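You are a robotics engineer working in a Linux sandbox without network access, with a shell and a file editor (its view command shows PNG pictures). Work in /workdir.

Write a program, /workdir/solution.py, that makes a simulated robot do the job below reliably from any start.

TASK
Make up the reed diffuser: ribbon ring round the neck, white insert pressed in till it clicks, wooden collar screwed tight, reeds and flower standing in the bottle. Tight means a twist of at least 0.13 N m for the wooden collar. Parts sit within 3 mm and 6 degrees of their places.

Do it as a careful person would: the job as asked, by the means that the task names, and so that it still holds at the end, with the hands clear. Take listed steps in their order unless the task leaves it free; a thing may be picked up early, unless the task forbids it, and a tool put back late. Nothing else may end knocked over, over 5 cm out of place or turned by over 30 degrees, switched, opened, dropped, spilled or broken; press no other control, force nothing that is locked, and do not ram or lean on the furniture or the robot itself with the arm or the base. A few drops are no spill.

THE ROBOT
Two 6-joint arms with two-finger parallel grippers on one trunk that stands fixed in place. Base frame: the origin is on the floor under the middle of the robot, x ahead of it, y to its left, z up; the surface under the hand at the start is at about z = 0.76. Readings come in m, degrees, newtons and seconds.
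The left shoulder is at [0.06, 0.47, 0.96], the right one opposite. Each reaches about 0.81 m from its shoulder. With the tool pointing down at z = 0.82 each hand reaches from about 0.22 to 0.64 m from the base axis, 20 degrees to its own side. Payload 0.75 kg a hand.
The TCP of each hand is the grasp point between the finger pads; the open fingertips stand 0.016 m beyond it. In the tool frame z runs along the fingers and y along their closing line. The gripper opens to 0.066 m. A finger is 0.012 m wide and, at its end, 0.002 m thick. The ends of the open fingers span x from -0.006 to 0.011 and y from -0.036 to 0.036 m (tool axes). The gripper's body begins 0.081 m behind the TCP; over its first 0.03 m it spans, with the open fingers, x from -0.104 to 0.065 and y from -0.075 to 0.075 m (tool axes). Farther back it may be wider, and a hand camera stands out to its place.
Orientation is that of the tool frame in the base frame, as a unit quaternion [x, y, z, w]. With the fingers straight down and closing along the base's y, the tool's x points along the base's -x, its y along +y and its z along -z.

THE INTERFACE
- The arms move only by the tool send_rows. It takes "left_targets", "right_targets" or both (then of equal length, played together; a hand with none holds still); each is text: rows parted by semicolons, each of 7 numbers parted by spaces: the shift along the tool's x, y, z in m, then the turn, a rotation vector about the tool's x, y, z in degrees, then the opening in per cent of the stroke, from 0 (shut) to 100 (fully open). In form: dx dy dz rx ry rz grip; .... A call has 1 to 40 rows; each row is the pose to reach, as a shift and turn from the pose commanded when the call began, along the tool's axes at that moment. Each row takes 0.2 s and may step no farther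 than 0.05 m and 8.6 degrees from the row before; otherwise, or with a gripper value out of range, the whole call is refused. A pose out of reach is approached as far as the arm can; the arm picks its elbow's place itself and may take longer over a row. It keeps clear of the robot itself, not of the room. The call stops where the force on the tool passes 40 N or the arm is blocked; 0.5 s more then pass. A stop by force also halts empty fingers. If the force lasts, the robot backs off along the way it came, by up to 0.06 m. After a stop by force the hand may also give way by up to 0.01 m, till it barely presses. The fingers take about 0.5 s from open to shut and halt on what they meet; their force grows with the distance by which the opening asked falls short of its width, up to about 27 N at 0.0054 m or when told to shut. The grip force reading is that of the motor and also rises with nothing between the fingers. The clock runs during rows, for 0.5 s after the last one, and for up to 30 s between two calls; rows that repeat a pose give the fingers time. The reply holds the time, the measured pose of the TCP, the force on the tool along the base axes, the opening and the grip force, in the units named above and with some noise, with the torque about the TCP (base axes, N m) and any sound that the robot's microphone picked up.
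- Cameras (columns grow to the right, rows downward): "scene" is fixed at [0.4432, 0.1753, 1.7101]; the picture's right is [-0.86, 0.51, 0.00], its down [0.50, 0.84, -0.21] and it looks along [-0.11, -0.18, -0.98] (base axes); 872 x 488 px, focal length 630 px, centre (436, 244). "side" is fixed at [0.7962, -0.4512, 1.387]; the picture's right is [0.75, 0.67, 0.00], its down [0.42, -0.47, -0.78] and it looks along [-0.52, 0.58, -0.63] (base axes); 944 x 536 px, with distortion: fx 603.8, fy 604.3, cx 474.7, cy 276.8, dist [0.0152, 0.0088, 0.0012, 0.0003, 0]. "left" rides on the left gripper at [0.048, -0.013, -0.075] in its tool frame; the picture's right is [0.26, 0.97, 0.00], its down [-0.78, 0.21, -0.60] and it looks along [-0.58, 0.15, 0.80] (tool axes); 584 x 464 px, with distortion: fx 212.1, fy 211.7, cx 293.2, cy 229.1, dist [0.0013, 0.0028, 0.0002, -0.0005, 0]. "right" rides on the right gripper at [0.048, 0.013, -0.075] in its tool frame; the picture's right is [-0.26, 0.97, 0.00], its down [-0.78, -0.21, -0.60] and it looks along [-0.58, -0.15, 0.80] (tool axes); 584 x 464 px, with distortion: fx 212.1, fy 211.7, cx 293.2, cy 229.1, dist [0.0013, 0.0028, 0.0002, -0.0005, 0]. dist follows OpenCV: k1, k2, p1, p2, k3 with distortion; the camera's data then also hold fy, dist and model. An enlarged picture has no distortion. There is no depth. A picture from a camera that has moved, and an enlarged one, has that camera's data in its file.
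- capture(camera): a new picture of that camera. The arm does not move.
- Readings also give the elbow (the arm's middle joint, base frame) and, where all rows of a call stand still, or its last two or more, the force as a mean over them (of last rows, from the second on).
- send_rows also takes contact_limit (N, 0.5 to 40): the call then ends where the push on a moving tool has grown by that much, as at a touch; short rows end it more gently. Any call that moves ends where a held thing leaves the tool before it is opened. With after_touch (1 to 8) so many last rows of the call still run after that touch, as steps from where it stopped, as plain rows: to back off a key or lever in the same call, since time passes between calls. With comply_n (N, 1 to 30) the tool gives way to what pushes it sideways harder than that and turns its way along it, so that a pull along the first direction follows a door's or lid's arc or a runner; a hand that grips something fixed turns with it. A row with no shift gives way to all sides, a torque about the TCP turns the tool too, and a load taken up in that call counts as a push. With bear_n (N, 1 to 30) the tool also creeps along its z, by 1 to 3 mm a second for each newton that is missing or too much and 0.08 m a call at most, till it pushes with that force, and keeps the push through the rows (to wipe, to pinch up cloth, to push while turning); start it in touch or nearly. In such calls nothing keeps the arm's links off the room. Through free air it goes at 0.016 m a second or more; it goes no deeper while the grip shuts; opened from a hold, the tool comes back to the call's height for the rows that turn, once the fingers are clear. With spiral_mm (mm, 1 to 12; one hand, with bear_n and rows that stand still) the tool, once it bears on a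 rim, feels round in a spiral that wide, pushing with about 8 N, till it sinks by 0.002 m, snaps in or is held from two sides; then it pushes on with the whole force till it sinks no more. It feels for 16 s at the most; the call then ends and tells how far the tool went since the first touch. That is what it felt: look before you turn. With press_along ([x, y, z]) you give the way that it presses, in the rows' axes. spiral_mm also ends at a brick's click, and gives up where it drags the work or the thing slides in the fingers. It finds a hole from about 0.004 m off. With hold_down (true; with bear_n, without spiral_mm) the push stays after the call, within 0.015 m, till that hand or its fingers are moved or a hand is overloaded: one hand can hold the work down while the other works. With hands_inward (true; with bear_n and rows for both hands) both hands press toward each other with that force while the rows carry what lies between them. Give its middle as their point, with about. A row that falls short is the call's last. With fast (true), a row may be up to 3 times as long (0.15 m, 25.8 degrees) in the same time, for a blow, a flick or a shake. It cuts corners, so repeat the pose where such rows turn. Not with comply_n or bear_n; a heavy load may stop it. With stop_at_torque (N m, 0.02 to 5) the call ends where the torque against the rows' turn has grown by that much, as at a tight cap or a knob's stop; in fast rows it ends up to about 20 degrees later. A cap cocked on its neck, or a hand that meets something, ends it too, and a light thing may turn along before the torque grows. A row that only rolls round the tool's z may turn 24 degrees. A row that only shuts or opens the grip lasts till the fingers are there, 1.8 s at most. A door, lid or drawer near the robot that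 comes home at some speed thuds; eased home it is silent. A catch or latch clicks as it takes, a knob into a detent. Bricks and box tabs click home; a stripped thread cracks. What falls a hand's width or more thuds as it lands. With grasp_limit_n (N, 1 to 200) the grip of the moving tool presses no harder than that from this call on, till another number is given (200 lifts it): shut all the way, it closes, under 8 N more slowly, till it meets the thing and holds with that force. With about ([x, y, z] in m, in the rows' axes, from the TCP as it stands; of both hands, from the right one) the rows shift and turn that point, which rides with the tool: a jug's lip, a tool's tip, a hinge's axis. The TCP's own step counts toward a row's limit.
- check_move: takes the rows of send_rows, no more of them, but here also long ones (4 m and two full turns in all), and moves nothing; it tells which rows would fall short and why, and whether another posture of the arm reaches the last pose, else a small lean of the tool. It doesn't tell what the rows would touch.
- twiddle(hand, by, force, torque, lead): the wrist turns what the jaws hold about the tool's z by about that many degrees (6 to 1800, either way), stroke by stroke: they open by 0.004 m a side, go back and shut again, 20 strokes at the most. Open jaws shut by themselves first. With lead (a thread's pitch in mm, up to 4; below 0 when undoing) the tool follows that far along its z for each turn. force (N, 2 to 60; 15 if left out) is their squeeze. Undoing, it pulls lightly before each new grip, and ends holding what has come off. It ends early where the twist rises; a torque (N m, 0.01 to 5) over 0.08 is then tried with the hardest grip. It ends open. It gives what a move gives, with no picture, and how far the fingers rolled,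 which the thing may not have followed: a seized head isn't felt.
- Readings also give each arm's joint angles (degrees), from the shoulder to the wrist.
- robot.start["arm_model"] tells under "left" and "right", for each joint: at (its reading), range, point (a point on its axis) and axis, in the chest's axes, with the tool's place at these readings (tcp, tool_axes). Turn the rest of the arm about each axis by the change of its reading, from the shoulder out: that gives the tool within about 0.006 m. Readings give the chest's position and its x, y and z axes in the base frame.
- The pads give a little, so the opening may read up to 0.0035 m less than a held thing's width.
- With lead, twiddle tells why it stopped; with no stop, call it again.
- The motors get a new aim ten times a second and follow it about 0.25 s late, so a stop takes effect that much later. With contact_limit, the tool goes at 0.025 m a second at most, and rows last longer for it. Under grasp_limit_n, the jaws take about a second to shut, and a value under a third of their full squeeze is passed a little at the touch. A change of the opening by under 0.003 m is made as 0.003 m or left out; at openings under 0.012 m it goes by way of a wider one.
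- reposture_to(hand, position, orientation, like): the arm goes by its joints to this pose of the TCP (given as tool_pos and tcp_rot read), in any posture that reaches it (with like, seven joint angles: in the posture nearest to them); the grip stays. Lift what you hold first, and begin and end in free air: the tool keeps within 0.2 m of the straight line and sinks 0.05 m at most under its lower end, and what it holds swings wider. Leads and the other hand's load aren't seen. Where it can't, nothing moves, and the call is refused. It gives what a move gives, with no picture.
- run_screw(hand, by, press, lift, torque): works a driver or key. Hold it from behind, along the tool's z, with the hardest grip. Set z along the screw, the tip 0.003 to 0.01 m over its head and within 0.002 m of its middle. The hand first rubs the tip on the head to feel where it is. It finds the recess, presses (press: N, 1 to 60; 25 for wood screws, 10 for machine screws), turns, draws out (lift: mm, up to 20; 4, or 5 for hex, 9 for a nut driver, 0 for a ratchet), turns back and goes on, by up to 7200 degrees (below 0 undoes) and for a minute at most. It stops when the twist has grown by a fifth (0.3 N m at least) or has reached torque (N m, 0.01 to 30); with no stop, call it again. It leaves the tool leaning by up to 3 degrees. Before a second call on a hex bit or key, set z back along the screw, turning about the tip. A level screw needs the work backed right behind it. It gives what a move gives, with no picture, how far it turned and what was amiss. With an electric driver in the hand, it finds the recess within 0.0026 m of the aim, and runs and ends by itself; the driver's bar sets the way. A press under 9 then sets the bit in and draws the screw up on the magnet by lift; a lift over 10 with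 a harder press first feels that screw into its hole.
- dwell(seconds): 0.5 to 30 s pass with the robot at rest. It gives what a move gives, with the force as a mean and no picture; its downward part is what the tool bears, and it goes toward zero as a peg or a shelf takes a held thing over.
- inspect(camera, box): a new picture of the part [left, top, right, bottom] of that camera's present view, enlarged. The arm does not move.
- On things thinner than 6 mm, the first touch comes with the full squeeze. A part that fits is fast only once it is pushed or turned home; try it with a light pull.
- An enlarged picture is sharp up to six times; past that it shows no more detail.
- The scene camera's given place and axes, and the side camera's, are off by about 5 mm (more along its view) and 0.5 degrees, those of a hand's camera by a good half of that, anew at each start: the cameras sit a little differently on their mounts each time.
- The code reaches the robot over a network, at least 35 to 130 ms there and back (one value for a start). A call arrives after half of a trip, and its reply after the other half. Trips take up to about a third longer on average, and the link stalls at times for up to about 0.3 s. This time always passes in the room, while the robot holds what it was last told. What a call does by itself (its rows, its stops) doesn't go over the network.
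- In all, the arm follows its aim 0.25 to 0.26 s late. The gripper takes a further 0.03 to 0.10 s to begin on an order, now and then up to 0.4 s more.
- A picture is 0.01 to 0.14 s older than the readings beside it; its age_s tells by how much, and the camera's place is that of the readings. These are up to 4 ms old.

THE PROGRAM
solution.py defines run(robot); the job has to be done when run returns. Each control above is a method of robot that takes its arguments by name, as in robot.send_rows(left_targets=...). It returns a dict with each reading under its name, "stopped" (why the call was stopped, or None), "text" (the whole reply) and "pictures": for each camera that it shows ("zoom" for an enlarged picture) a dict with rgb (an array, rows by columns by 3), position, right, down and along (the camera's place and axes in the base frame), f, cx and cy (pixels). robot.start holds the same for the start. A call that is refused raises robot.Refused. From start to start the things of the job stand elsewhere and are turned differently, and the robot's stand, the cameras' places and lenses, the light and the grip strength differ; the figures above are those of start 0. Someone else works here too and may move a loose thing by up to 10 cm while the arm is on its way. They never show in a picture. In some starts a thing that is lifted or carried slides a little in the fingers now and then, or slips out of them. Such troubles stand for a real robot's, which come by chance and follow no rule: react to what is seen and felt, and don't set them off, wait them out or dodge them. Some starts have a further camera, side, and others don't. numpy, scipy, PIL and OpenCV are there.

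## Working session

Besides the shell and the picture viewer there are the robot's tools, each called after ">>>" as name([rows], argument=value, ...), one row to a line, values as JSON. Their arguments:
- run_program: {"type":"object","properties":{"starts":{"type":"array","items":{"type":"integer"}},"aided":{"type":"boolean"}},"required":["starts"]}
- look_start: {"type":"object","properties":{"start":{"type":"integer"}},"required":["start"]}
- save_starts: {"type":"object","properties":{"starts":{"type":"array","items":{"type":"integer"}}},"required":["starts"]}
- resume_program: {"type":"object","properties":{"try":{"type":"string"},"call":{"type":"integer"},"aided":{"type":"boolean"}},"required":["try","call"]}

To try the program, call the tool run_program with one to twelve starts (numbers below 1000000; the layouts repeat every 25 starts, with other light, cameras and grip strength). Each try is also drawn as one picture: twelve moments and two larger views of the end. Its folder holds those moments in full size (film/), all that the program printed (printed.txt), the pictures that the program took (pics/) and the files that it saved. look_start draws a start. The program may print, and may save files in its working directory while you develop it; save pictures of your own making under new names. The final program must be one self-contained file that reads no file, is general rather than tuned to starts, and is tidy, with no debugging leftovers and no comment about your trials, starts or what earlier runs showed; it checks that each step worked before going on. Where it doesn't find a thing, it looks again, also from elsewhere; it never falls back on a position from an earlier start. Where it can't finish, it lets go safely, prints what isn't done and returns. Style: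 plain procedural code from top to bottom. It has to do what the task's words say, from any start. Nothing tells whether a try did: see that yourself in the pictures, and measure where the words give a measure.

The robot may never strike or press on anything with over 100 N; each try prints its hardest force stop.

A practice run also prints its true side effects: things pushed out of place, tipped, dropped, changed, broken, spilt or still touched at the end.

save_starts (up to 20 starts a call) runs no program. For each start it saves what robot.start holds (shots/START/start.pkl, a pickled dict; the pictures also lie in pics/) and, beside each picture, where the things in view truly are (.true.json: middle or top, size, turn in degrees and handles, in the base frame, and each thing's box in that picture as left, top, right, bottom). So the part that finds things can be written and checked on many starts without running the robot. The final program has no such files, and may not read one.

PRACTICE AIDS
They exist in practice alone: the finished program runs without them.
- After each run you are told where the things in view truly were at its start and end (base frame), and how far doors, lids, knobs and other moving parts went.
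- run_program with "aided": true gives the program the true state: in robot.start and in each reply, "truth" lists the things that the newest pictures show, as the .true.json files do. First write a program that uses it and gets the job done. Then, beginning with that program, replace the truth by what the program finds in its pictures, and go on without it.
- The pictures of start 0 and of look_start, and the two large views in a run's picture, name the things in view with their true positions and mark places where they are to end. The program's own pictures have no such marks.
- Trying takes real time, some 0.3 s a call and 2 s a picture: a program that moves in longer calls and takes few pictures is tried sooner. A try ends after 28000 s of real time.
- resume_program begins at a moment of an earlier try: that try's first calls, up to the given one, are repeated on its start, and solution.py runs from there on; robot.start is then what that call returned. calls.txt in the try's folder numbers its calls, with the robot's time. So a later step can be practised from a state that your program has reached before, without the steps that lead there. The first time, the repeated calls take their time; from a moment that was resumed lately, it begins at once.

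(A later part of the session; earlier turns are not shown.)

```bash
cd /workdir; cat src/p4_plan.py src/p5_map.py
```

```text
# ---------------------------------------------------------------- keeping clear

# Everything is modelled as beads: rows of x, y, z and radius.
BENCH_FRONT, BENCH_TOP = 0.185, 0.84


def beads(points, radius):
    points = np.atleast_2d(points)
    return np.c_[points, np.broadcast_to(radius, len(points))]


def box_beads(low, high, radius):
    inset = 0.75 * radius
    spans = [np.linspace(a + inset, b - inset, int((b - a - 2 * inset) / (1.4 * radius)) + 2) for a, b in zip(low, high)]
    return beads(np.stack(np.meshgrid(*spans), axis=-1).reshape(-1, 3), radius)


def placed(shape, place, axes):
    return np.c_[place + shape[:, :3] @ axes.T, shape[:, 3]]


GRIPPER_BODY = np.vstack([
    box_beads([-0.033, -0.075, -0.122], [0.029, 0.075, -0.083], 0.016),
    beads([[x, y, z] for x, z in ((-0.100, -0.115), (-0.076, -0.127), (-0.050, -0.124)) for y in (-0.009, 0.009)], 0.017),
    beads([[0.053, y, -0.084] for y in (-0.013, 0.013)], 0.013),
    beads(line(-0.145 * Z, -0.205 * Z, 3), 0.042)])
# A finger's sections along the tool's z: z, least and most x, thickness.
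FINGER = [(0.0135, -0.006, 0.006, 0.004), (0.008, -0.007, 0.008, 0.006), (0.001, -0.009, 0.011, 0.009),
          (-0.009, -0.013, 0.015, 0.014), (-0.022, -0.018, 0.020, 0.020), (-0.040, -0.025, 0.027, 0.028),
          (-0.064, -0.028, 0.030, 0.032)]
SHAPES = {
    "ring": np.vstack([beads(circle(0.017, 0.0045, 14), 0.005), beads(BOW[1::4], 0.006)]),
    "insert": np.vstack([beads(circle(0.008, 0.008, 8), 0.006), beads(circle(0.006, 0.005, 6), 0.006)]),
    "collar": np.vstack([beads(circle(0.013, z, 10), 0.008) for z in (0.006, 0.018)]),
    "bottle": np.vstack([beads(line(0.018 * Z, 0.076 * Z, 6), 0.0255), beads(line(0.095 * Z, 0.110 * Z, 3), 0.015)]),
    "neck": beads(line(0.095 * Z, 0.112 * Z, 4), 0.0135),
    "block": box_beads(-BLOCK / 2 * [1, 1, 0], BLOCK * [0.5, 0.5, 1], 0.015),
    "reed": beads(line(0 * Z, REED * Z, 22), 0.003),
    "flower": np.vstack([beads(line(0 * Z, STEM * Z, 22), 0.003), beads((STEM + HEAD / 2) * Z, 0.022)]),
    "reeds": beads(line(0.135 * Z, 0.172 * Z, 4), np.linspace(0.012, 0.025, 4)),
    "bag": beads(line(0.07 * Z, 0.27 * Z, 6), 0.075),
}


def finger_beads(opening):
    return np.array([(x, side * (opening + thick) / 2, z, thick / 2) for z, least, most, thick in FINGER for side in (-1, 1)
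                     for x in np.linspace(least + thick / 2, most - thick / 2, 3)])


def hand_beads(opening, load=None):
    shape = [finger_beads(opening), GRIPPER_BODY]
    if load is not None:
        shape.append(placed(SHAPES[load.name], load.place, load.axes))
    return np.vstack(shape)


def arm_beads(arm, joints, hand):
    """Bead centres of the whole arm for a batch of postures, and their radii."""
    elbow, wrist, place, axes = links(arm, joints)
    shares = np.linspace(0, 1, 7)[:, None]
    centres = np.concatenate([place[:, None] + hand[:, :3] @ np.swapaxes(axes, 1, 2),
                              wrist[:, None] + shares * (elbow - wrist)[:, None],
                              elbow[:, None] + shares[1:4] * (arm.shoulder - elbow)[:, None]], axis=1)
    return centres, np.r_[hand[:, 3], np.full(7, 0.036), np.full(3, 0.045)]


def arm_now(arm, load=None):
    centres, radii = arm_beads(arm, arm.joints[None], hand_beads(arm.opening, load))
    return np.c_[centres[0], radii]


def other_arm(cell, arm):
    return cell.arms[arm is cell.arms[0]]


def thing_beads(things):
    return np.vstack([placed(SHAPES[thing.name], thing.place, thing.axes) for thing in things] + [beads(-Z, 0)])


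def obstacles(cell, arm, but=(), other=True):
    """The beads of all things that an arm has to keep clear of, with the other arm's if asked."""
    things, second = thing_beads([thing for key, thing in cell.things.items() if key not in but]), other_arm(cell, arm)
    return np.vstack([things, arm_now(second, second.load)]) if other else things


def clearance(arm, joints, hand, avoid, spare=0.0, table=True):
    """The least gap between the arm and the room for each posture; the fingers may be spare nearer the table."""
    gaps = np.full(len(joints), -1.0)
    usable = np.flatnonzero(range_left(joints) > -8)
    for first in range(0, len(usable), 60):
        batch = usable[first:first + 60]
        centres, radii = arm_beads(arm, joints[batch], hand)
        flat, others = (centres.reshape(-1, 3) - arm.shoulder).astype(np.float32), (avoid[:, :3] - arm.shoulder).astype(np.float32)
        squares = np.sum(flat ** 2, axis=1)[:, None] + np.sum(others ** 2, axis=1) - 2 * flat @ others.T
        things = (np.sqrt(np.abs(squares)) - avoid[:, 3].astype(np.float32)).min(axis=1).reshape(len(batch), -1)
        top = centres[..., 2] - TABLE + spare * np.r_[hand[:, 2] > -0.03, np.zeros(10)] + (not table)
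        bench = np.maximum(centres[..., 0] - BENCH_FRONT, centres[..., 2] - BENCH_TOP)
        gaps[batch] = (np.minimum(np.minimum(things, top), bench) - radii).min(axis=1)
    return gaps


def path_is_clear(arm, corners, hand, avoid, margin, end_gaps):
    """Whether a joint path keeps the margin, or nearly the gaps that its ends have, and a carried bottle upright."""
    path = np.vstack([line(a, b, int(np.abs(b - a).max() / 2) + 2) for a, b in zip(corners, corners[1:])])
    places, axes = links(arm, path)[2:]
    if arm.load and arm.load.name == "bottle" and angle_between(axes @ arm.load.axes[:, 2], Z).max() > 12:
        return False
    gone = np.r_[0, np.cumsum(norm(np.diff(places, axis=0)))]
    needed = np.minimum(margin, np.minimum(end_gaps[0] + 0.15 * gone, end_gaps[1] + 0.15 * (gone[-1] - gone))) - 0.003
    return all(np.all(clearance(arm, path[k::4], hand, avoid) >= needed[k::4]) for k in (2, 0, 1, 3))


def travel(cell, arm, goal, margin=0.03, pace=1.0, but=()):
    """Move to a posture along a clear path: straight in the joints if it can be, else by raised corners."""
    hand, avoid = hand_beads(arm.opening, arm.load), obstacles(cell, arm, but)
    end_gaps = clearance(arm, np.array([arm.aim, goal]), hand, avoid)
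    if arm.adrift and end_gaps[0] > 0.025:
        anchor(cell, arm)
    ends = np.array([arm.aim, goal])
    for attempt in range(150):
        corners = ends
        if attempt:
            size = min(6 + 1.5 * attempt, 60)
            change = size * (RAISE * cell.random.uniform(0, 1, (2, 1)) + cell.random.normal(0, min(0.03 * attempt, 0.4), (2, 6)))
            corners = np.insert(ends, 1, np.clip(ends + change, LOWEST, HIGHEST), axis=0)
        if path_is_clear(arm, corners, hand, avoid, margin * (1 - attempt / 400), end_gaps):
            for index in (2, 1)[:len(corners) - 2]:
                shorter = np.delete(corners, index, axis=0)
                if path_is_clear(arm, shorter, hand, avoid, margin, end_gaps):
                    corners = shorter
            dbg("   travel", arm.side, attempt, len(corners), np.round(goal), np.round(end_gaps, 3))  #DBG
            return follow(cell, arm, paced(arm, corners, pace))
    raise RuntimeError(f"the {arm.side} arm finds no clear path")


def rest_posture(arm):
    return joints_for(arm, np.array([0.33, 1.06 * arm.shoulder[1], 1.12]), tool_axes(0, 20))


def park(cell, arm):
    if np.abs(arm.aim - rest_posture(arm)).max() > 8:
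        travel(cell, arm, rest_posture(arm))


# ---------------------------------------------------------------- looking, and calibrating by what is seen

SCENE_ERRORS = np.array([0.005, 0.005, 0.008, 0.008, 0.008, 0.008])
GOOD_MATCH = {"ring": 0.6, "insert": 0.75, "collar": 0.7, "bottle": 0.5, "block": 0.45}
LANDMARKS = ("ring", "insert", "collar", "bottle")


def scene_pose(cell, errors):
    eye, axes = camera_frame(cell.cameras["scene"])
    return eye + errors[:3], spin(errors[3:]) @ axes


def lens(cell, arm, pose=None):
    """The geometry of a hand's camera, or with no arm the scene camera's, without a picture."""
    picture = cell.cameras[arm.side if arm else "scene"]
    eye, axes = camera_on_tool(arm, *(pose or tool_pose(arm)), arm.errors) if arm else scene_pose(cell, cell.scene_errors)
    return Record(eye=eye, axes=axes, focal=np.full(2, picture["f"]), centre=np.array([picture["cx"], picture["cy"]]),
                  size=np.array(picture["rgb"].shape[1::-1]))


def look(cell, arm=None, points=None, spare=0.0):
    """A view from a hand's camera or the scene camera, enlarged to show some points if they are given."""
    camera, wide = arm.side if arm else "scene", lens(cell, arm)
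    box = None
    if points is not None:
        points = np.atleast_2d(points)
        pixels = np.clip(project(wide, points), 0, wide.size)
        half = np.ptp(pixels, axis=0) / 2 + spare * wide.focal / norm(points - wide.eye).min()
        half = wide.size * np.clip(np.max(half / wide.size), 1 / 12, 0.5)
        middle = np.clip((pixels.min(axis=0) + pixels.max(axis=0)) / 2, half, wide.size - half)
        box = [int(round(value)) for value in np.r_[middle - half, middle + half]] if half[0] < 0.45 * wide.size[0] else None
    if box:
        picture = cell.robot.inspect(camera=camera, box=box)["pictures"]["zoom"]
    else:
        picture = cell.robot.capture(camera=camera)["pictures"][camera]
    if arm:
        eye, axes = camera_frame(picture)
        arm.read_axes = axes @ arm.mount[1].T
        arm.read_place = eye - arm.read_axes @ arm.mount[0]
        wide = lens(cell, arm)
    view = make_view(picture, wide.eye, wide.axes)
    view.arm = arm
    view.screens = np.vstack([placed(finger_beads(each.opening), *tool_pose(each)) if each is arm else arm_now(each)
                              for each in cell.arms])
    dbg_look(cell, view)  #DBG
    return view


def refit(cell, view, thing, screens=(), **options):
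    """Fit a thing in a view, leaving out what the arms and the given things hide."""
    screens = np.vstack([view.screens, thing_beads(screens)])
    found = fit(view, thing, hidden=lambda points: behind(view.eye, points, screens), **options)
    found.good = found.match >= GOOD_MATCH[thing.name] and found.count >= 25
    dbg_fit(cell, view, found)  #DBG
    return found


def others_than(cell, name):
    held = [carried(arm) for arm in cell.arms if arm.load is not None]
    return [thing for thing in list(cell.things.values()) + held if thing.name not in (name, "bag", "reed", "reeds", "flower")]


def face_bow(view, ring):
    """Turn a fitted ring so that its bow lies on its -y side."""
    yaws = np.arange(0, 360, 5)
    bows = BOW @ np.swapaxes(turn(2, yaws), 1, 2)
    shown = ~crosses((view.eye - ring.place) @ ring.axes, bows.reshape(-1, 3), [(0.021, 0, 0.009)], np.inf)
    rgb = sample(view.image, project(view, ring.place + bows @ ring.axes.T))
    pink = ramp(rgb @ PINK / np.maximum(rgb[..., 1], 0.1), 0.15, 0.5) - 0.3
    ring.axes = ring.axes @ turn(2, yaws[np.argmax(np.sum(pink * shown.reshape(pink.shape), axis=1))])
    return ring


def locate(cell, view, name, near, radius, lean=1.0):
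    """A thing's pose on the table within radius of a place, or None."""
    size = radius + (0.09 if name == "block" else 0.045)
    screens = others_than(cell, name) if lean < 2 else ()
    for guess in spot(view, name, table_grid(near[:2] - size, near[:2] + size)):
        if np.abs(guess.place - near)[:2].max() < radius:
            found = refit(cell, view, guess, screens, reach=0.006, lean=lean)
            if found.count:
                found = refit(cell, view, Record(name=name, place=found.place, axes=turn(2, heading(found.axes[:, 0]))),
                              screens, reach=0.0025, lean=lean)
            if found.good and abs(found.place[2] - TABLE) < 0.02 + 0.1 * norm(found.place - view.eye):
                return face_bow(view, found) if name == "ring" else found
    return None


def on_table(view, found):
    """A fitted thing, set upright and slid along its line of sight to stand on the table."""
    middle = 0.5 * (BLOCK[2] if found.name == "block" else STACK[found.name][-1][2])
    sight = found.place + middle * found.axes[:, 2] - view.eye
    place = view.eye + sight * (TABLE + middle - view.eye[2]) / sight[2] - middle * Z
    return Record(name=found.name, place=place, axes=turn(2, heading(found.axes[:, 0])))


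def add_sighting(cell, view, found, thing):
    """Keep where a camera saw the middle of a thing, for the calibration."""
    middle = 0.5 * STACK[thing.name][-1][2]
    local = (found.place + middle * found.axes[:, 2] - view.eye) @ view.axes
    pixel = norm(local) / view.focal[0]
    deep = norm(local) * (0.004 + 0.6 * pixel / (2 * STACK[thing.name][0][0]))
    spread = np.eye(3) * (0.0005 ** 2 + (0.4 * pixel) ** 2) + np.outer(unit(local), unit(local)) * deep ** 2
    arm = view.arm
    cell.sightings.append(Record(arm=arm, thing=thing, middle=middle, local=local,
                                 weight=np.linalg.cholesky(np.linalg.inv(spread * (4 if thing.name == "bottle" else 1))).T,
                                 reading=(arm.joints, arm.read_place, arm.read_axes) if arm else None))


def calibrate(cell):
    """Find the errors of the arms and cameras, and the places of things, that agree best with all sightings."""
    things = list({id(seen.thing): seen.thing for seen in cell.sightings}.values())
    spreads = np.r_[ARM_ERRORS, ARM_ERRORS, SCENE_ERRORS]
    groups = []
    for index, arm in enumerate(cell.arms + [None]):
        own = [seen for seen in cell.sightings if seen.arm is arm]
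        if own:
            groups.append(Record(
                arm=arm, errors=slice(index * len(ARM_ERRORS), (index + 1) * len(ARM_ERRORS)),
                which=[[id(thing) for thing in things].index(id(seen.thing)) for seen in own],
                height=np.array([seen.thing.place[2] + seen.middle for seen in own]),
                local=np.array([seen.local for seen in own]), weight=np.array([seen.weight for seen in own]),
                reading=[np.array(part) for part in zip(*[seen.reading for seen in own])] if arm else None))

    def misfit(values):
        errors, places = values[:len(spreads)] * spreads, values[len(spreads):].reshape(-1, 2) * 0.01
        parts = [values[:len(spreads)]]
        for group in groups:
            own = errors[group.errors]
            eye, axes = camera_on_tool(group.arm, *true_frame(group.arm, *group.reading, own), own) if group.arm \
                else scene_pose(cell, own)
            local = ((np.c_[places[group.which], group.height] - eye)[:, None] @ axes)[:, 0]
            off = (group.weight @ (local - group.local)[..., None])[..., 0]
            size = np.maximum(norm(off), 1e-6)[:, None]
            parts.append((off / size * np.sqrt(np.log1p((size / softness) ** 2)) * softness).ravel())
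        return np.concatenate(parts)

    values = np.r_[np.r_[cell.arms[0].errors, cell.arms[1].errors, cell.scene_errors] / spreads,
                   np.ravel([thing.place[:2] for thing in things]) / 0.01]
    for softness in (12, 2.5):
        values = least_squares(misfit, values, max_nfev=12).x
    errors = values[:len(spreads)] * spreads
    cell.arms[0].errors, cell.arms[1].errors, cell.scene_errors = np.split(errors, [len(ARM_ERRORS), 2 * len(ARM_ERRORS)])
    for thing, place in zip(things, values[len(spreads):].reshape(-1, 2) * 0.01):
        thing.place = np.r_[place, thing.place[2]]
    dbg_calibration(cell, misfit(values)[len(spreads):].reshape(-1, 3))  #DBG


def set_thing(cell, thing):
    """Put a thing on the map. The bottle takes along what is fitted to it, and the block the reeds in its holes."""
    cell.things[thing.name] = thing
    if thing.name == "bottle":
        for name in cell.fitted:
            cell.things[name] = Record(name=name, place=thing.place + SEAT[name] * Z, axes=np.eye(3))
    if thing.name == "block":
        for index, hole in enumerate(REED_HOLES):
            cell.things.pop(index, None)
            if index in thing.full:
                cell.things[index] = Record(name="reed", place=thing.place + thing.axes @ hole + 0.004 * Z, axes=np.eye(3))


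def full_holes(cell, view, block):
    """The holes of the block in which a reed stands, or may stand unseen."""
    full = []
    for index, hole in enumerate(REED_HOLES):
        a, b = block.place + block.axes @ hole + np.outer([0.05, REED], Z)
        points = line(a, b, 12)
        shown = ~behind(view.eye, points, view.screens) & in_view(view, project(view, points))
        if shown.mean() < 0.5 or trace(view, "reed", a, b, 0.003, 0.006).match > 0.3:
            full.append(index)
    return full


def locate_stick(cell, arm, view, name):
    """A stick that lies on the table, sought in a wide view and checked in an enlarged one; None if there is none."""
    for guess in spot_sticks(view, name, table_grid((0.1, -0.52), (0.8, 0.48))):
        found = refit_stick(look(cell, arm, along(guess, [0, STEM + HEAD]), 0.035), guess, 0.015)
        if found:
            return found
    return None


def note_bag(cell, view):
    """The gift bag is the one tall thing near the work; its teal bow gives it away."""
    pixels = project(view, cell.bag_grid)
    rgb = sample(view.image, pixels)
    cell.bag_votes += [(rgb[..., 2] > 1.5 * rgb[..., 0] + 0.08) & (rgb[..., 1] > 1.3 * rgb[..., 0]), in_view(view, pixels)]
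    score = cv2.blur(cell.bag_votes[0] / (cell.bag_votes[1] + 0.5), (7, 7))
    if score.max() > 0.2:
        place = cell.bag_grid.reshape(-1, 3)[np.argmax(score)]
        cell.things["bag"] = Record(name="bag", place=np.array([place[0] + 0.03, place[1], TABLE]), axes=np.eye(3))


def survey(cell, names, arm=None):
    """Look for things all over the table, from the scene camera or a hand's, and map them. Gives those not found."""
    view, missing = look(cell, arm), []
    for name in names:
        known, found = cell.things.pop(name, None), None
        if name in BARE:
            found = locate_stick(cell, arm, view, name)
        for guess in spot(view, name, table_grid()) if name not in BARE else ():
            if name in HOLE and "bottle" in cell.things and behind(view.eye, guess.place[None], beads(along(cell.things["bottle"], 0.11), 0.02))[0]:
                continue
            top = {"bottle": 0.1, "block": REED}.get(name, 0) * Z
            close = look(cell, arm, guess.place + [0 * Z, top], 0.09 if name == "block" else 0.05)
            seen = locate(cell, close, name, guess.place, 0.012, lean=2.0)
            if seen:
                found = on_table(close, seen)
                if name == "block":
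                    found.full = full_holes(cell, close, found)
                elif known and norm(found.place - known.place) < 0.003:
                    found = known
                elif not cell.calibrated:
                    add_sighting(cell, close, seen, found)
                break
        if found:
            set_thing(cell, found)
        else:
            missing.append(name)
        dbg("   survey", name, found and found.place, found and getattr(found, "full", ""))  #DBG
    return missing


def viewpoints(cell, arm, targets, count):
    """Postures high over the table, as unlike each other as can be, from which a hand's camera sees the targets."""
    random, tries = cell.random, 1500
    place = np.c_[random.uniform(0.2, 0.48, tries), targets[:, 1].mean() + random.uniform(-0.3, 0.3, tries),
                  random.uniform(1.0, 1.14, tries)]
    over = random.random(tries) < 0.4
    axes = tool_axes(heading(place - arm.shoulder) + random.uniform(-45, 45, tries),
                     np.where(over, random.uniform(25, 85, tries), random.uniform(0, 40, tries)),
                     180 * over + random.uniform(-80, 80, tries))
    joints = joints_for(arm, place, axes)
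    joints = joints[(range_left(joints) > 4) & (np.abs(joints[:, 3]) < 90)][:400]
    hand = hand_beads(arm.opening, arm.load)
    centres, _ = arm_beads(arm, joints, hand)
    joints = joints[(clearance(arm, joints, hand, obstacles(cell, arm)) > 0.055) & (centres[..., 0].max(axis=1) < 0.56)]
    seen = []
    for pose in zip(*links(arm, joints)[2:]):
        view = lens(cell, arm, pose)
        free = ~behind(view.eye, targets, placed(finger_beads(arm.opening) + [0, 0, 0, 0.008], *pose))
        seen.append(np.sum(free & in_view(view, project(view, targets), 50) & (ray(view, project(view, targets))[:, 2] < -0.55)))
    joints = joints[np.array(seen) >= min(np.percentile(seen, 70), 3)]
    scale = np.array([2, 2, 2, 1, 1.5, 0.6])
    chosen = [joints[np.argmin(norm((joints - arm.joints) * scale))]]
    while len(chosen) < count:
        chosen.append(joints[np.argmax(norm((joints[:, None] - np.array(chosen)) * scale).min(axis=1))])
    return sorted(chosen, key=lambda posture: posture[5])


def calibrate_arm(cell, arm):
    """Look at the mapped parts from several postures and learn where this arm and its camera truly are."""
    names = [name for name in LANDMARKS if name in cell.things]
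    for joints in viewpoints(cell, arm, np.array([cell.things[name].place for name in names]), 7):
        travel(cell, arm, joints, margin=0.05)
        view = look(cell, arm)
        note_bag(cell, view)
        for name in names:
            thing = cell.things[name]
            if in_view(view, project(view, thing.place), 15):
                found = locate(cell, view, name, thing.place, 0.06, lean=3.0)
                if found:
                    add_sighting(cell, view, found, thing)
        calibrate(cell)
    park(cell, arm)


def search(cell, names):
    """Map things afresh: from the scene camera, and what that doesn't find from the hands' cameras. Gives the lost ones."""
    for arm in cell.arms:
        park(cell, arm)
    missing = survey(cell, names)
    for arm in [arm for arm in cell.arms if arm.load is None]:
        targets = np.array([[x, y * np.sign(arm.shoulder[1]), TABLE] for x in (0.3, 0.5) for y in (0, 0.25)])
        for joints in viewpoints(cell, arm, targets, 3) if missing else ():
            if missing:
                travel(cell, arm, joints, margin=0.05)
                missing = survey(cell, missing, arm)
        park(cell, arm)
    return missing


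def make_cell(robot):
    grid = table_grid((0.45, -0.45), (0.85, 0.45))[::6, ::6] + 0.99 * Z
    return Record(robot=robot, cameras=robot.start["pictures"], arms=[make_arm(robot.start, side) for side in ("left", "right")],
                  random=np.random.default_rng(0), things={}, fitted=[], sightings=[], scene_errors=np.zeros(6),
                  calibrated=False, clicked=False, screwed=0, reeds=0, bag_grid=grid, bag_votes=np.zeros((2,) + grid.shape[:2]))


def get_ready(cell):
    """Clear the scene camera's view, calibrate both arms and map the table."""
    for arm in cell.arms:
        slide(cell, arm, max(1.12 - arm.read_place[2], 0) * Z, 0.03)
        travel(cell, arm, rest_posture(arm))
    note_bag(cell, look(cell))
    survey(cell, LANDMARKS + ("block",))
    for arm in cell.arms:
        calibrate_arm(cell, arm)
    cell.calibrated = True
    missing = search(cell, ("bottle", "ring", "insert", "collar", "block", "flower"))
    if "bottle" in missing:
        raise RuntimeError("the bottle isn't to be seen")
    cell.reeds = sum(thing.name == "reed" for thing in cell.things.values())
```

```bash
cd /workdir; cat src/p9a_sticks.py src/p9b_job.py
```

```text
# ---------------------------------------------------------------- the reeds and the flower

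# Heights of a stick's tip over the standing sticks, over the hole and in it, and of the fingers when they let go.
OVER_STICKS, OVER_HOLE, IN_HOLE, LET_GO = 0.210, 0.145, 0.122, 0.218
# How far from its tip a stick is held, from the best to the worst.
STICK_GRIPS = (0.178, 0.184, 0.160, 0.140, 0.120)
# The tool's leans and rolls against a stick, from the best to the worst.
FROM_THE_SIDE = [(70, 180), (55, 180), (85, 180), (40, 180)]
FROM_ABOVE = [(90, 180), (90, 0), (80, 180), (80, 0), (105, 180), (105, 0), (120, 180), (120, 0)]


def gripped_at(load):
    return -load.place @ load.axes[:, 2]


def plan_entry(cell, arm, load):
    """How a hand can lower a stick into the bottle on the shoulder's arc, which leans it outward as it sinks."""
    hole = along(cell.things["bottle"], IN_HOLE)
    descent = RAISE * np.degrees((IN_HOLE + gripped_at(load) - LET_GO) / norm(hole - arm.shoulder))
    axes = turn(2, np.arange(0, 360, 7.5)) @ turn(1, 180) @ swing(load.axes[:, 2], -Z)
    waist = np.nan_to_num(joints_for(arm, hole - axes @ load.place, axes)[:, 0]) * arm.mirror[0]
    axes = spin(np.radians(4) * turn(2, waist)[..., 1]) @ axes
    joints = joints_for(arm, hole - axes @ load.place, axes)
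    plan = best_pose(cell, arm, 0 * Z, *links(arm, joints - descent)[2:], hand_beads(STROKE), ("reeds",))
    if plan.score > 0:
        plan.joints = plan.joints + descent
        plan.axes = links(arm, plan.joints)[3]
        plan.up = plan.axes @ load.axes[:, 2]
    return plan


def plan_stick(cell, key):
    """The best hand and way to take a stick, from the side if it stands and from above if it lies; None if there is none."""
    stick, plans = cell.things[key], []
    lies = stick.axes[2, 2] < 0.7
    for order, length in enumerate(STICK_GRIPS if lies else STICK_GRIPS[:1]):
        place, opening = along(stick, length), 0.015 if lies else 0.026
        point = (FINGERTIP - min(0.012, place[2] - TABLE - 0.0005)) * Z
        for rank, (lean, roll) in enumerate(FROM_ABOVE if lies else FROM_THE_SIDE):
            axes = stick.axes @ tool_axes(np.arange(0, 360, 7.5), lean, roll)
            downward = (axes[:, 2, 2] < 0) & (np.abs(axes[:, 2, 1]) < (0.5 if stick.name == "flower" else 0.14))
            load = Record(place=point - length * stick.axes[:, 2] @ axes[0], axes=axes[0].T @ stick.axes)
            for arm in cell.arms:
                plan = best_pose(cell, arm, point, place, axes, hand_beads(opening), (key,), downward | (not lies))
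                if plan.score > 0:
                    plan.score = min(plan.score, plan_entry(cell, arm, load).score) - 0.05 * rank - 0.1 * order
                    plan.key, plan.length, plan.opening = key, length, opening
                    plans.append(plan)
        if any(plan.score > 1.3 for plan in plans):
            break
    return max((plan for plan in plans if plan.score > 0), key=lambda plan: plan.score, default=None)


def look_at_stick(cell, arm, key):
    """Measure where a stick lies, or the block in which it stands, with a hand's camera."""
    stick = cell.things[key]
    if key in BARE:
        found = refit_stick(look(cell, arm), stick, 0.015)
    else:
        found = cell.things["block"]
        view = look(cell, arm, found.place, 0.11)
        for reach in (0.012, 0.004):
            found = refit(cell, view, found, reach=reach, slack=(0.01, 0.01, 0.003), lean=1.0)
        dbg("   block", round(found.match, 2), found.count)  #DBG
        found = found.good and Record(full=found.full, **vars(on_table(view, found)))
    if not found:
        raise RuntimeError(f"the {stick.name} isn't where it was")
    set_thing(cell, found)
    dbg("   seen", key, np.round((along(cell.things[key], 0.178) - along(stick, 0.178)) * 1000, 1))  #DBG


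def take_stick(cell, plan):
    """Grasp a stick near its top, and draw it straight up."""
    arm, key = plan.arm, plan.key
    dbg("take", key, arm.side, np.round(plan.joints), round(angle_between(plan.axes[:, 2], -Z)), round(plan.score, 2), plan.length)  #DBG
    set_grip(cell, arm, STROKE)
    go_over(cell, arm, plan.joints, 0.07)
    before = cell.things[key]
    look_at_stick(cell, arm, key)
    stick = cell.things[key]
    place, axes = along(stick, plan.length), swing(before.axes[:, 2], stick.axes[:, 2]) @ plan.axes
    set_grip(cell, arm, plan.opening)
    line_up(cell, arm, plan.point, place, axes, 0.0015)
    if lower(cell, arm, plan.point, place[2], 0.001) > 0.005:
        raise RuntimeError(f"the hand doesn't get down to the {stick.name}")
    set_grip(cell, arm, 0, 15)
    hold(arm, stick)
    arm.load.place[1] -= along(arm.load, plan.length)[1]
    dbg("   opening", arm.opening)  #DBG
    if not holding(arm):
        raise RuntimeError(f"the hand missed the {stick.name}")
    del cell.things[key]
    if key in BARE:
        lift(cell, arm, 0.07)
    else:
        cell.things["block"].full.remove(key)
        slide(cell, arm, 0.06 * Z, 0.004)
    dbg_true("block")  #DBG


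def vantages(cell, arm, points, avoid):
    """Two postures from which a hand's camera looks down on an upright row of points, from unlike sides."""
    random, tries, middle = cell.random, 6000, points.mean(axis=0)
    bearing = heading(middle - arm.shoulder) + random.uniform(-80, 80, tries)
    sight = turn(2, bearing)[..., 0] * random.uniform(0.12, 0.28, (tries, 1)) - Z * random.uniform(0.1, 0.26, (tries, 1))
    axes = tool_axes(bearing + random.uniform(-40, 40, tries), random.uniform(0, 90, tries), random.uniform(0, 360, tries))
    joints = joints_for(arm, middle - sight - axes @ arm.mount[0], axes)
    facing = angle_between(axes @ arm.mount[1][:, 2], sight) < 35
    joints = joints[facing & (range_left(joints) > 4) & (np.abs(joints[:, 3]) < 100)][:500]
    gaps = clearance(arm, joints, hand_beads(arm.opening), np.vstack([obstacles(cell, arm), avoid]))
    able = []
    for posture, gap in zip(joints[gaps > 0.035], gaps[gaps > 0.035]):
        pose = links(arm, posture)[2:]
        view = lens(cell, arm, pose)
        screens = np.vstack([placed(finger_beads(arm.opening) + [0, 0, 0, 0.004], *pose), avoid])
        plain = ~behind(view.eye, 3 * points - 2 * view.eye, screens) & (at_height(view, points, TABLE)[:, 0] > 0.22)
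        shown = np.mean((~behind(view.eye, points, screens) & in_view(view, project(view, points), 25)) * (0.7 + 0.3 * plain))
        able.append((posture, view.eye - middle, 2 * shown + 5 * min(gap, 0.06) - norm(view.eye - middle)))
    if len(able) < 2:
        raise RuntimeError(f"the {arm.side} hand finds no place to watch from")
    joints, eyes, merit = [np.array(column) for column in zip(*able)]
    apart = np.abs(np.sin(np.radians(heading(eyes)[:, None] - heading(eyes))))
    score = merit[:, None] + merit + 2 * np.minimum(apart, 0.8) - 0.002 * np.abs(joints[:, None] - joints).max(axis=2)
    pair = np.unravel_index(np.argmax(score), score.shape)
    dbg("   vantages", len(able), np.round(merit[list(pair)], 2), round(apart[pair], 2), np.round(eyes[list(pair)], 2).tolist())  #DBG
    return list(joints[list(pair)])


def watch_stick(cell, arm, lengths, reach):
    """Find a stretch of the stick in a hand with the other hand's camera, gauged by the collar.

    Gives the normal and the offset of the plane through the camera in which the stick lies.
    """
    ends, collar = along(carried(arm), lengths), cell.things["collar"]
    view, found = look(cell, other_arm(cell, arm), np.vstack([ends, collar.place]), 0.02 + reach), collar
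    for width in (0.012, 0.005, 0.002):
        found = refit(cell, view, found, reach=width, slack=(0.004, 0.004, 0.002), lean=1.0)
    if found.match < 0.4:
        raise RuntimeError("the bottle isn't where it was")
    shift, sight = along(collar, 0.015) - along(found, 0.015), unit(along(found, 0.015) - view.eye)
    view.eye = view.eye + shift - sight * (shift @ sight)
    seen = trace(view, arm.load.name, *ends, reach, min(reach, 0.015))
    dbg("   watch", round(found.match, 2), np.round(shift * 1000, 1), round(seen.match, 2))  #DBG
    if seen.match < 0.35 or not holding(arm):
        raise RuntimeError(f"the {arm.load.name} has slipped in the fingers")
    normal = unit(np.cross(seen.a - view.eye, seen.b - view.eye))
    return np.r_[normal, normal @ view.eye]


def measure_stick(cell, arm, postures, reach):
    """Measure how a hand holds its stick, from two postures of the other hand."""
    stick, lengths, planes = carried(arm), [0, gripped_at(arm.load) - 0.012], []
    postures.reverse()
    for joints in postures:
        if norm(other_arm(cell, arm).aim - joints) > 1:
            travel(cell, other_arm(cell, arm), joints, margin=0.04)
        planes.append(watch_stick(cell, arm, lengths, reach))
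    planes, way = np.array(planes), stick.axes[:, 2]
    tip, top = [np.linalg.solve(np.vstack([planes[:, :3], way]), np.r_[planes[:, 3], end @ way]) for end in along(stick, lengths)]
    dbg("   stick", np.round((np.array([tip, top]) - along(stick, lengths)) * 1000, 1).tolist())  #DBG
    hold(arm, stick_at(stick.name, tip, top))


def right_in_hole(cell, arm, hole, lean):
    """Turn a stick about the hole with the wrist alone, till it leans by so many degrees and its tip is off the wall."""
    before = carried(arm)
    up = np.radians(lean) * unit(before.axes[:2, 2])

    def misfit(change):
        stick = carried(arm, links(arm, joints + np.r_[0, 0, 0, change])[2:])
        off = along(stick, (hole - stick.place)[2] / stick.axes[2, 2]) - hole
        return np.r_[off[:2] / 0.0007, (stick.axes[:2, 2] - up) / 0.03, (stick.place - before.place)[2] / 0.004, change / 10]

    for share in (0.5, 0.8):
        joints = exact_joints(arm)
        follow(cell, arm, list(line(arm.aim, arm.aim + share * np.r_[0, 0, 0, least_squares(misfit, np.zeros(3)).x], 5)[1:]))
        joints = exact_joints(arm)  #DBG
        dbg("   righted", np.round(misfit(np.zeros(3))[:5] * [0.7, 0.7, 1.7, 1.7, 4], 1))  #DBG


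def stand_in_bottle(cell, arm):
    """Lower the stick in a hand through the collar's hole, watched by the other hand, and let go."""
    name, watcher, hole = arm.load.name, other_arm(cell, arm), along(cell.things["bottle"], IN_HOLE)
    plan = plan_entry(cell, arm, arm.load)
    if plan.score < 0:
        raise RuntimeError(f"the hand can't hold the {name} over the bottle")
    dbg("entry", name, arm.side, np.round(plan.joints), round(plan.score, 2))  #DBG
    park(cell, watcher)
    set_grip(cell, watcher, STROKE)
    travel(cell, arm, landing(arm, plan.joints, arm.load.place, TABLE + OVER_STICKS + 0.02), pace=0.7)
    centres, radii = arm_beads(arm, plan.joints + np.array([[-9], [0], [10]]) * RAISE, hand_beads(0.01))
    postures = vantages(cell, watcher, line(hole, hole + 0.22 * Z, 12), beads(centres.reshape(-1, 3), np.tile(radii, 3)))
    measure_stick(cell, arm, postures, 0.04)
    for _ in range(5):
        axes = swing(plan.axes @ arm.load.axes[:, 2], plan.up) @ plan.axes
        line_up(cell, arm, arm.load.place, hole, axes, 0.001, skew=2)
        lower(cell, arm, arm.load.place, TABLE + OVER_HOLE, 0.003)
        measure_stick(cell, arm, postures, 0.012)
        miss = point_at(arm, landing(arm, exact_joints(arm), arm.load.place, hole[2]), arm.load.place) - hole
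        dbg("   miss", np.round(miss * 1000, 1))  #DBG
        if norm(miss) < 0.0032:
            break
        lift(cell, arm, OVER_STICKS - OVER_HOLE)
    if norm(miss) > 0.004 or lower(cell, arm, arm.load.place, TABLE + LET_GO - gripped_at(arm.load), 0.004) > 0.015:
        raise RuntimeError(f"the {name} doesn't go into the bottle")
    right_in_hole(cell, arm, hole, 7 if name == "reed" else 0)
    watch_stick(cell, arm, gripped_at(arm.load) - np.array([0.083, 0.008]), 0.007)
    dbg_stick(cell, arm, "in")  #DBG
    set_grip(cell, arm, STROKE if name == "flower" else 0.03)
    arm.load = None
    slide(cell, arm, 0.015 * Z - 0.07 * tool_pose(arm)[1][:, 2])
    cell.fitted.append("reeds" if name == "reed" else name)
    set_thing(cell, cell.things["bottle"])
    dbg_stick(cell, arm, "free")  #DBG
    park(cell, watcher)


def put_stick(cell, name):
    if holder_of(cell, name) is None:
        plans = [plan_stick(cell, key) for key, thing in cell.things.items() if thing.name == name]
        if not any(plans):
            raise RuntimeError(f"no hand can bring the {name} to the bottle")
        take_stick(cell, max(filter(None, plans), key=lambda plan: plan.score))
    stand_in_bottle(cell, holder_of(cell, name))


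# ---------------------------------------------------------------- the job

def hover_over_bottle(cell):
    """Bring a hand to look down on the bottle's neck."""
    mouth = along(cell.things["bottle"], MOUTH)
    axes = np.vstack([tool_axes(BEARINGS, *lean) for lean in LEANS[:4]])
    plan = max((best_pose(cell, arm, 0 * Z, mouth, axes, hand_beads(STROKE), bottle_parts(cell)) for arm in cell.arms),
               key=lambda plan: plan.score)
    if plan.score < 0:
        raise RuntimeError("no hand gets over the bottle")
    set_grip(cell, plan.arm, STROKE)
    go_over(cell, plan.arm, plan.joints, 0.055)
    return plan.arm


def fit_part(cell, name):
    """Put a round part on the bottle and check it there. One that is neither held nor on the table may be there already."""
    if name not in cell.things and not holder_of(cell, name):
        arm = hover_over_bottle(cell)
    elif name == "insert":
        arm = set_into_bore(cell)
    else:
        arm = slip_over_neck(cell, name, SHOULDER + 0.002 if name == "ring" else 0.1085)
    check_on_neck(cell, arm, name)


def put_sticks(cell, name):
    """Stand all reeds, or the flower, in the bottle, till none is left in the block or on the table."""
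    def loose():
        return [key for key, thing in cell.things.items() if thing.name == name and key not in cell.fitted]

    while True:
        if not holder_of(cell, name) and not loose():
            for arm in cell.arms:
                park(cell, arm)
            standing = cell.things.pop(name, None)
            survey(cell, [name] + ["block"] * (name == "reed"))
            if name in cell.things and standing:
                cell.fitted.remove(name)
            elif standing:
                cell.things[name] = standing
            if not loose():
                break
        put_stick(cell, name)
    if cell.fitted.count("reeds") < cell.reeds if name == "reed" else name not in cell.fitted:
        raise RuntimeError(f"a {name} is missing")


def back_off(cell, arm):
    """Get a hand clear of its work. It keeps a part that it still holds, but puts the bottle down."""
    if arm.load and not holding(arm):
        arm.load = None
    if arm.load and arm.load.name == "bottle":
        lower(cell, arm, arm.load.place, TABLE - 0.002)
        release(cell, arm, STROKE)
    if arm.load is None:
        set_grip(cell, arm, arm.opening + 0.02)
    lowest = placed(hand_beads(arm.opening, arm.load), *tool_pose(arm))[:, 2].min()
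    height = TABLE + (OVER_STICKS if "reeds" in cell.fitted else 0.15) - lowest
    if height > 0:
        lift(cell, arm, height)
    park(cell, arm)


def put_aside(cell, arm):
    """Stand the round part in a hand on a free place of the table."""
    for place in free_spots(cell, carried(arm)):
        if plan_set_down(cell, arm, place).score > 1.5:
            return set_down(cell, arm, place)


def recover(cell, afresh):
    """After trouble, clear the hands and find out where everything is now. To start afresh, a held part is put down."""
    for arm in sorted(cell.arms, key=lambda arm: -arm.read_place[2]):
        back_off(cell, arm)
    names = [name for name in ("bottle", "ring", "insert", "collar", "block", "flower") if name not in cell.fitted]
    missing = search(cell, [name for name in names if not holder_of(cell, name)])
    if "reeds" in cell.fitted or cell.reeds > sum(thing.name == "reed" for thing in cell.things.values()):
        survey(cell, ["reed"])
    for arm in cell.arms:
        if afresh and arm.load and arm.load.name in GRASP:
            put_aside(cell, arm)
    if "bottle" in missing:
        raise RuntimeError("the bottle isn't to be seen")


def persist(cell, step, *arguments):
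    """Try a step, and again after each trouble, up to eight times. Gives whether it was done."""
    for attempt in range(8):
        try:
            if attempt:
                recover(cell, afresh=attempt % 3 == 2)
            step(cell, *arguments)
            return True
        except (RuntimeError, cell.robot.Refused) as trouble:
            print(f"Trouble: {trouble}.")
            dbg("TROUBLE", trouble)  #DBG
            dbg_trouble(cell)  #DBG
    return False


def let_go(cell):
    """Put down what the hands still hold, and take them away."""
    for arm in sorted(cell.arms, key=lambda arm: -arm.read_place[2]):
        try:
            back_off(cell, arm)
            if arm.load and arm.load.name in GRASP:
                put_aside(cell, arm)
            park(cell, arm)
        except (RuntimeError, cell.robot.Refused) as trouble:
            print(f"Trouble: {trouble}.")


STEPS = [("finding the things", get_ready), ("making room round the bottle", place_bottle),
         ("the ring", fit_part, "ring"), ("the insert", fit_part, "insert"), ("pressing the insert in", press_insert),
         ("keeping room round the bottle", place_bottle), ("the collar", fit_part, "collar"), ("tightening the collar", screw_collar),
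         ("the reeds", put_sticks, "reed"), ("the flower", put_sticks, "flower")]


def run(robot):
    cell = make_cell(robot)
    left = list(STEPS)
    while left and persist(cell, *left[0][1:]):
        left.pop(0)
    let_go(cell)
    print("Not done: " + ", ".join(step[0] for step in left) + "." if left else "The diffuser is made up.")
```

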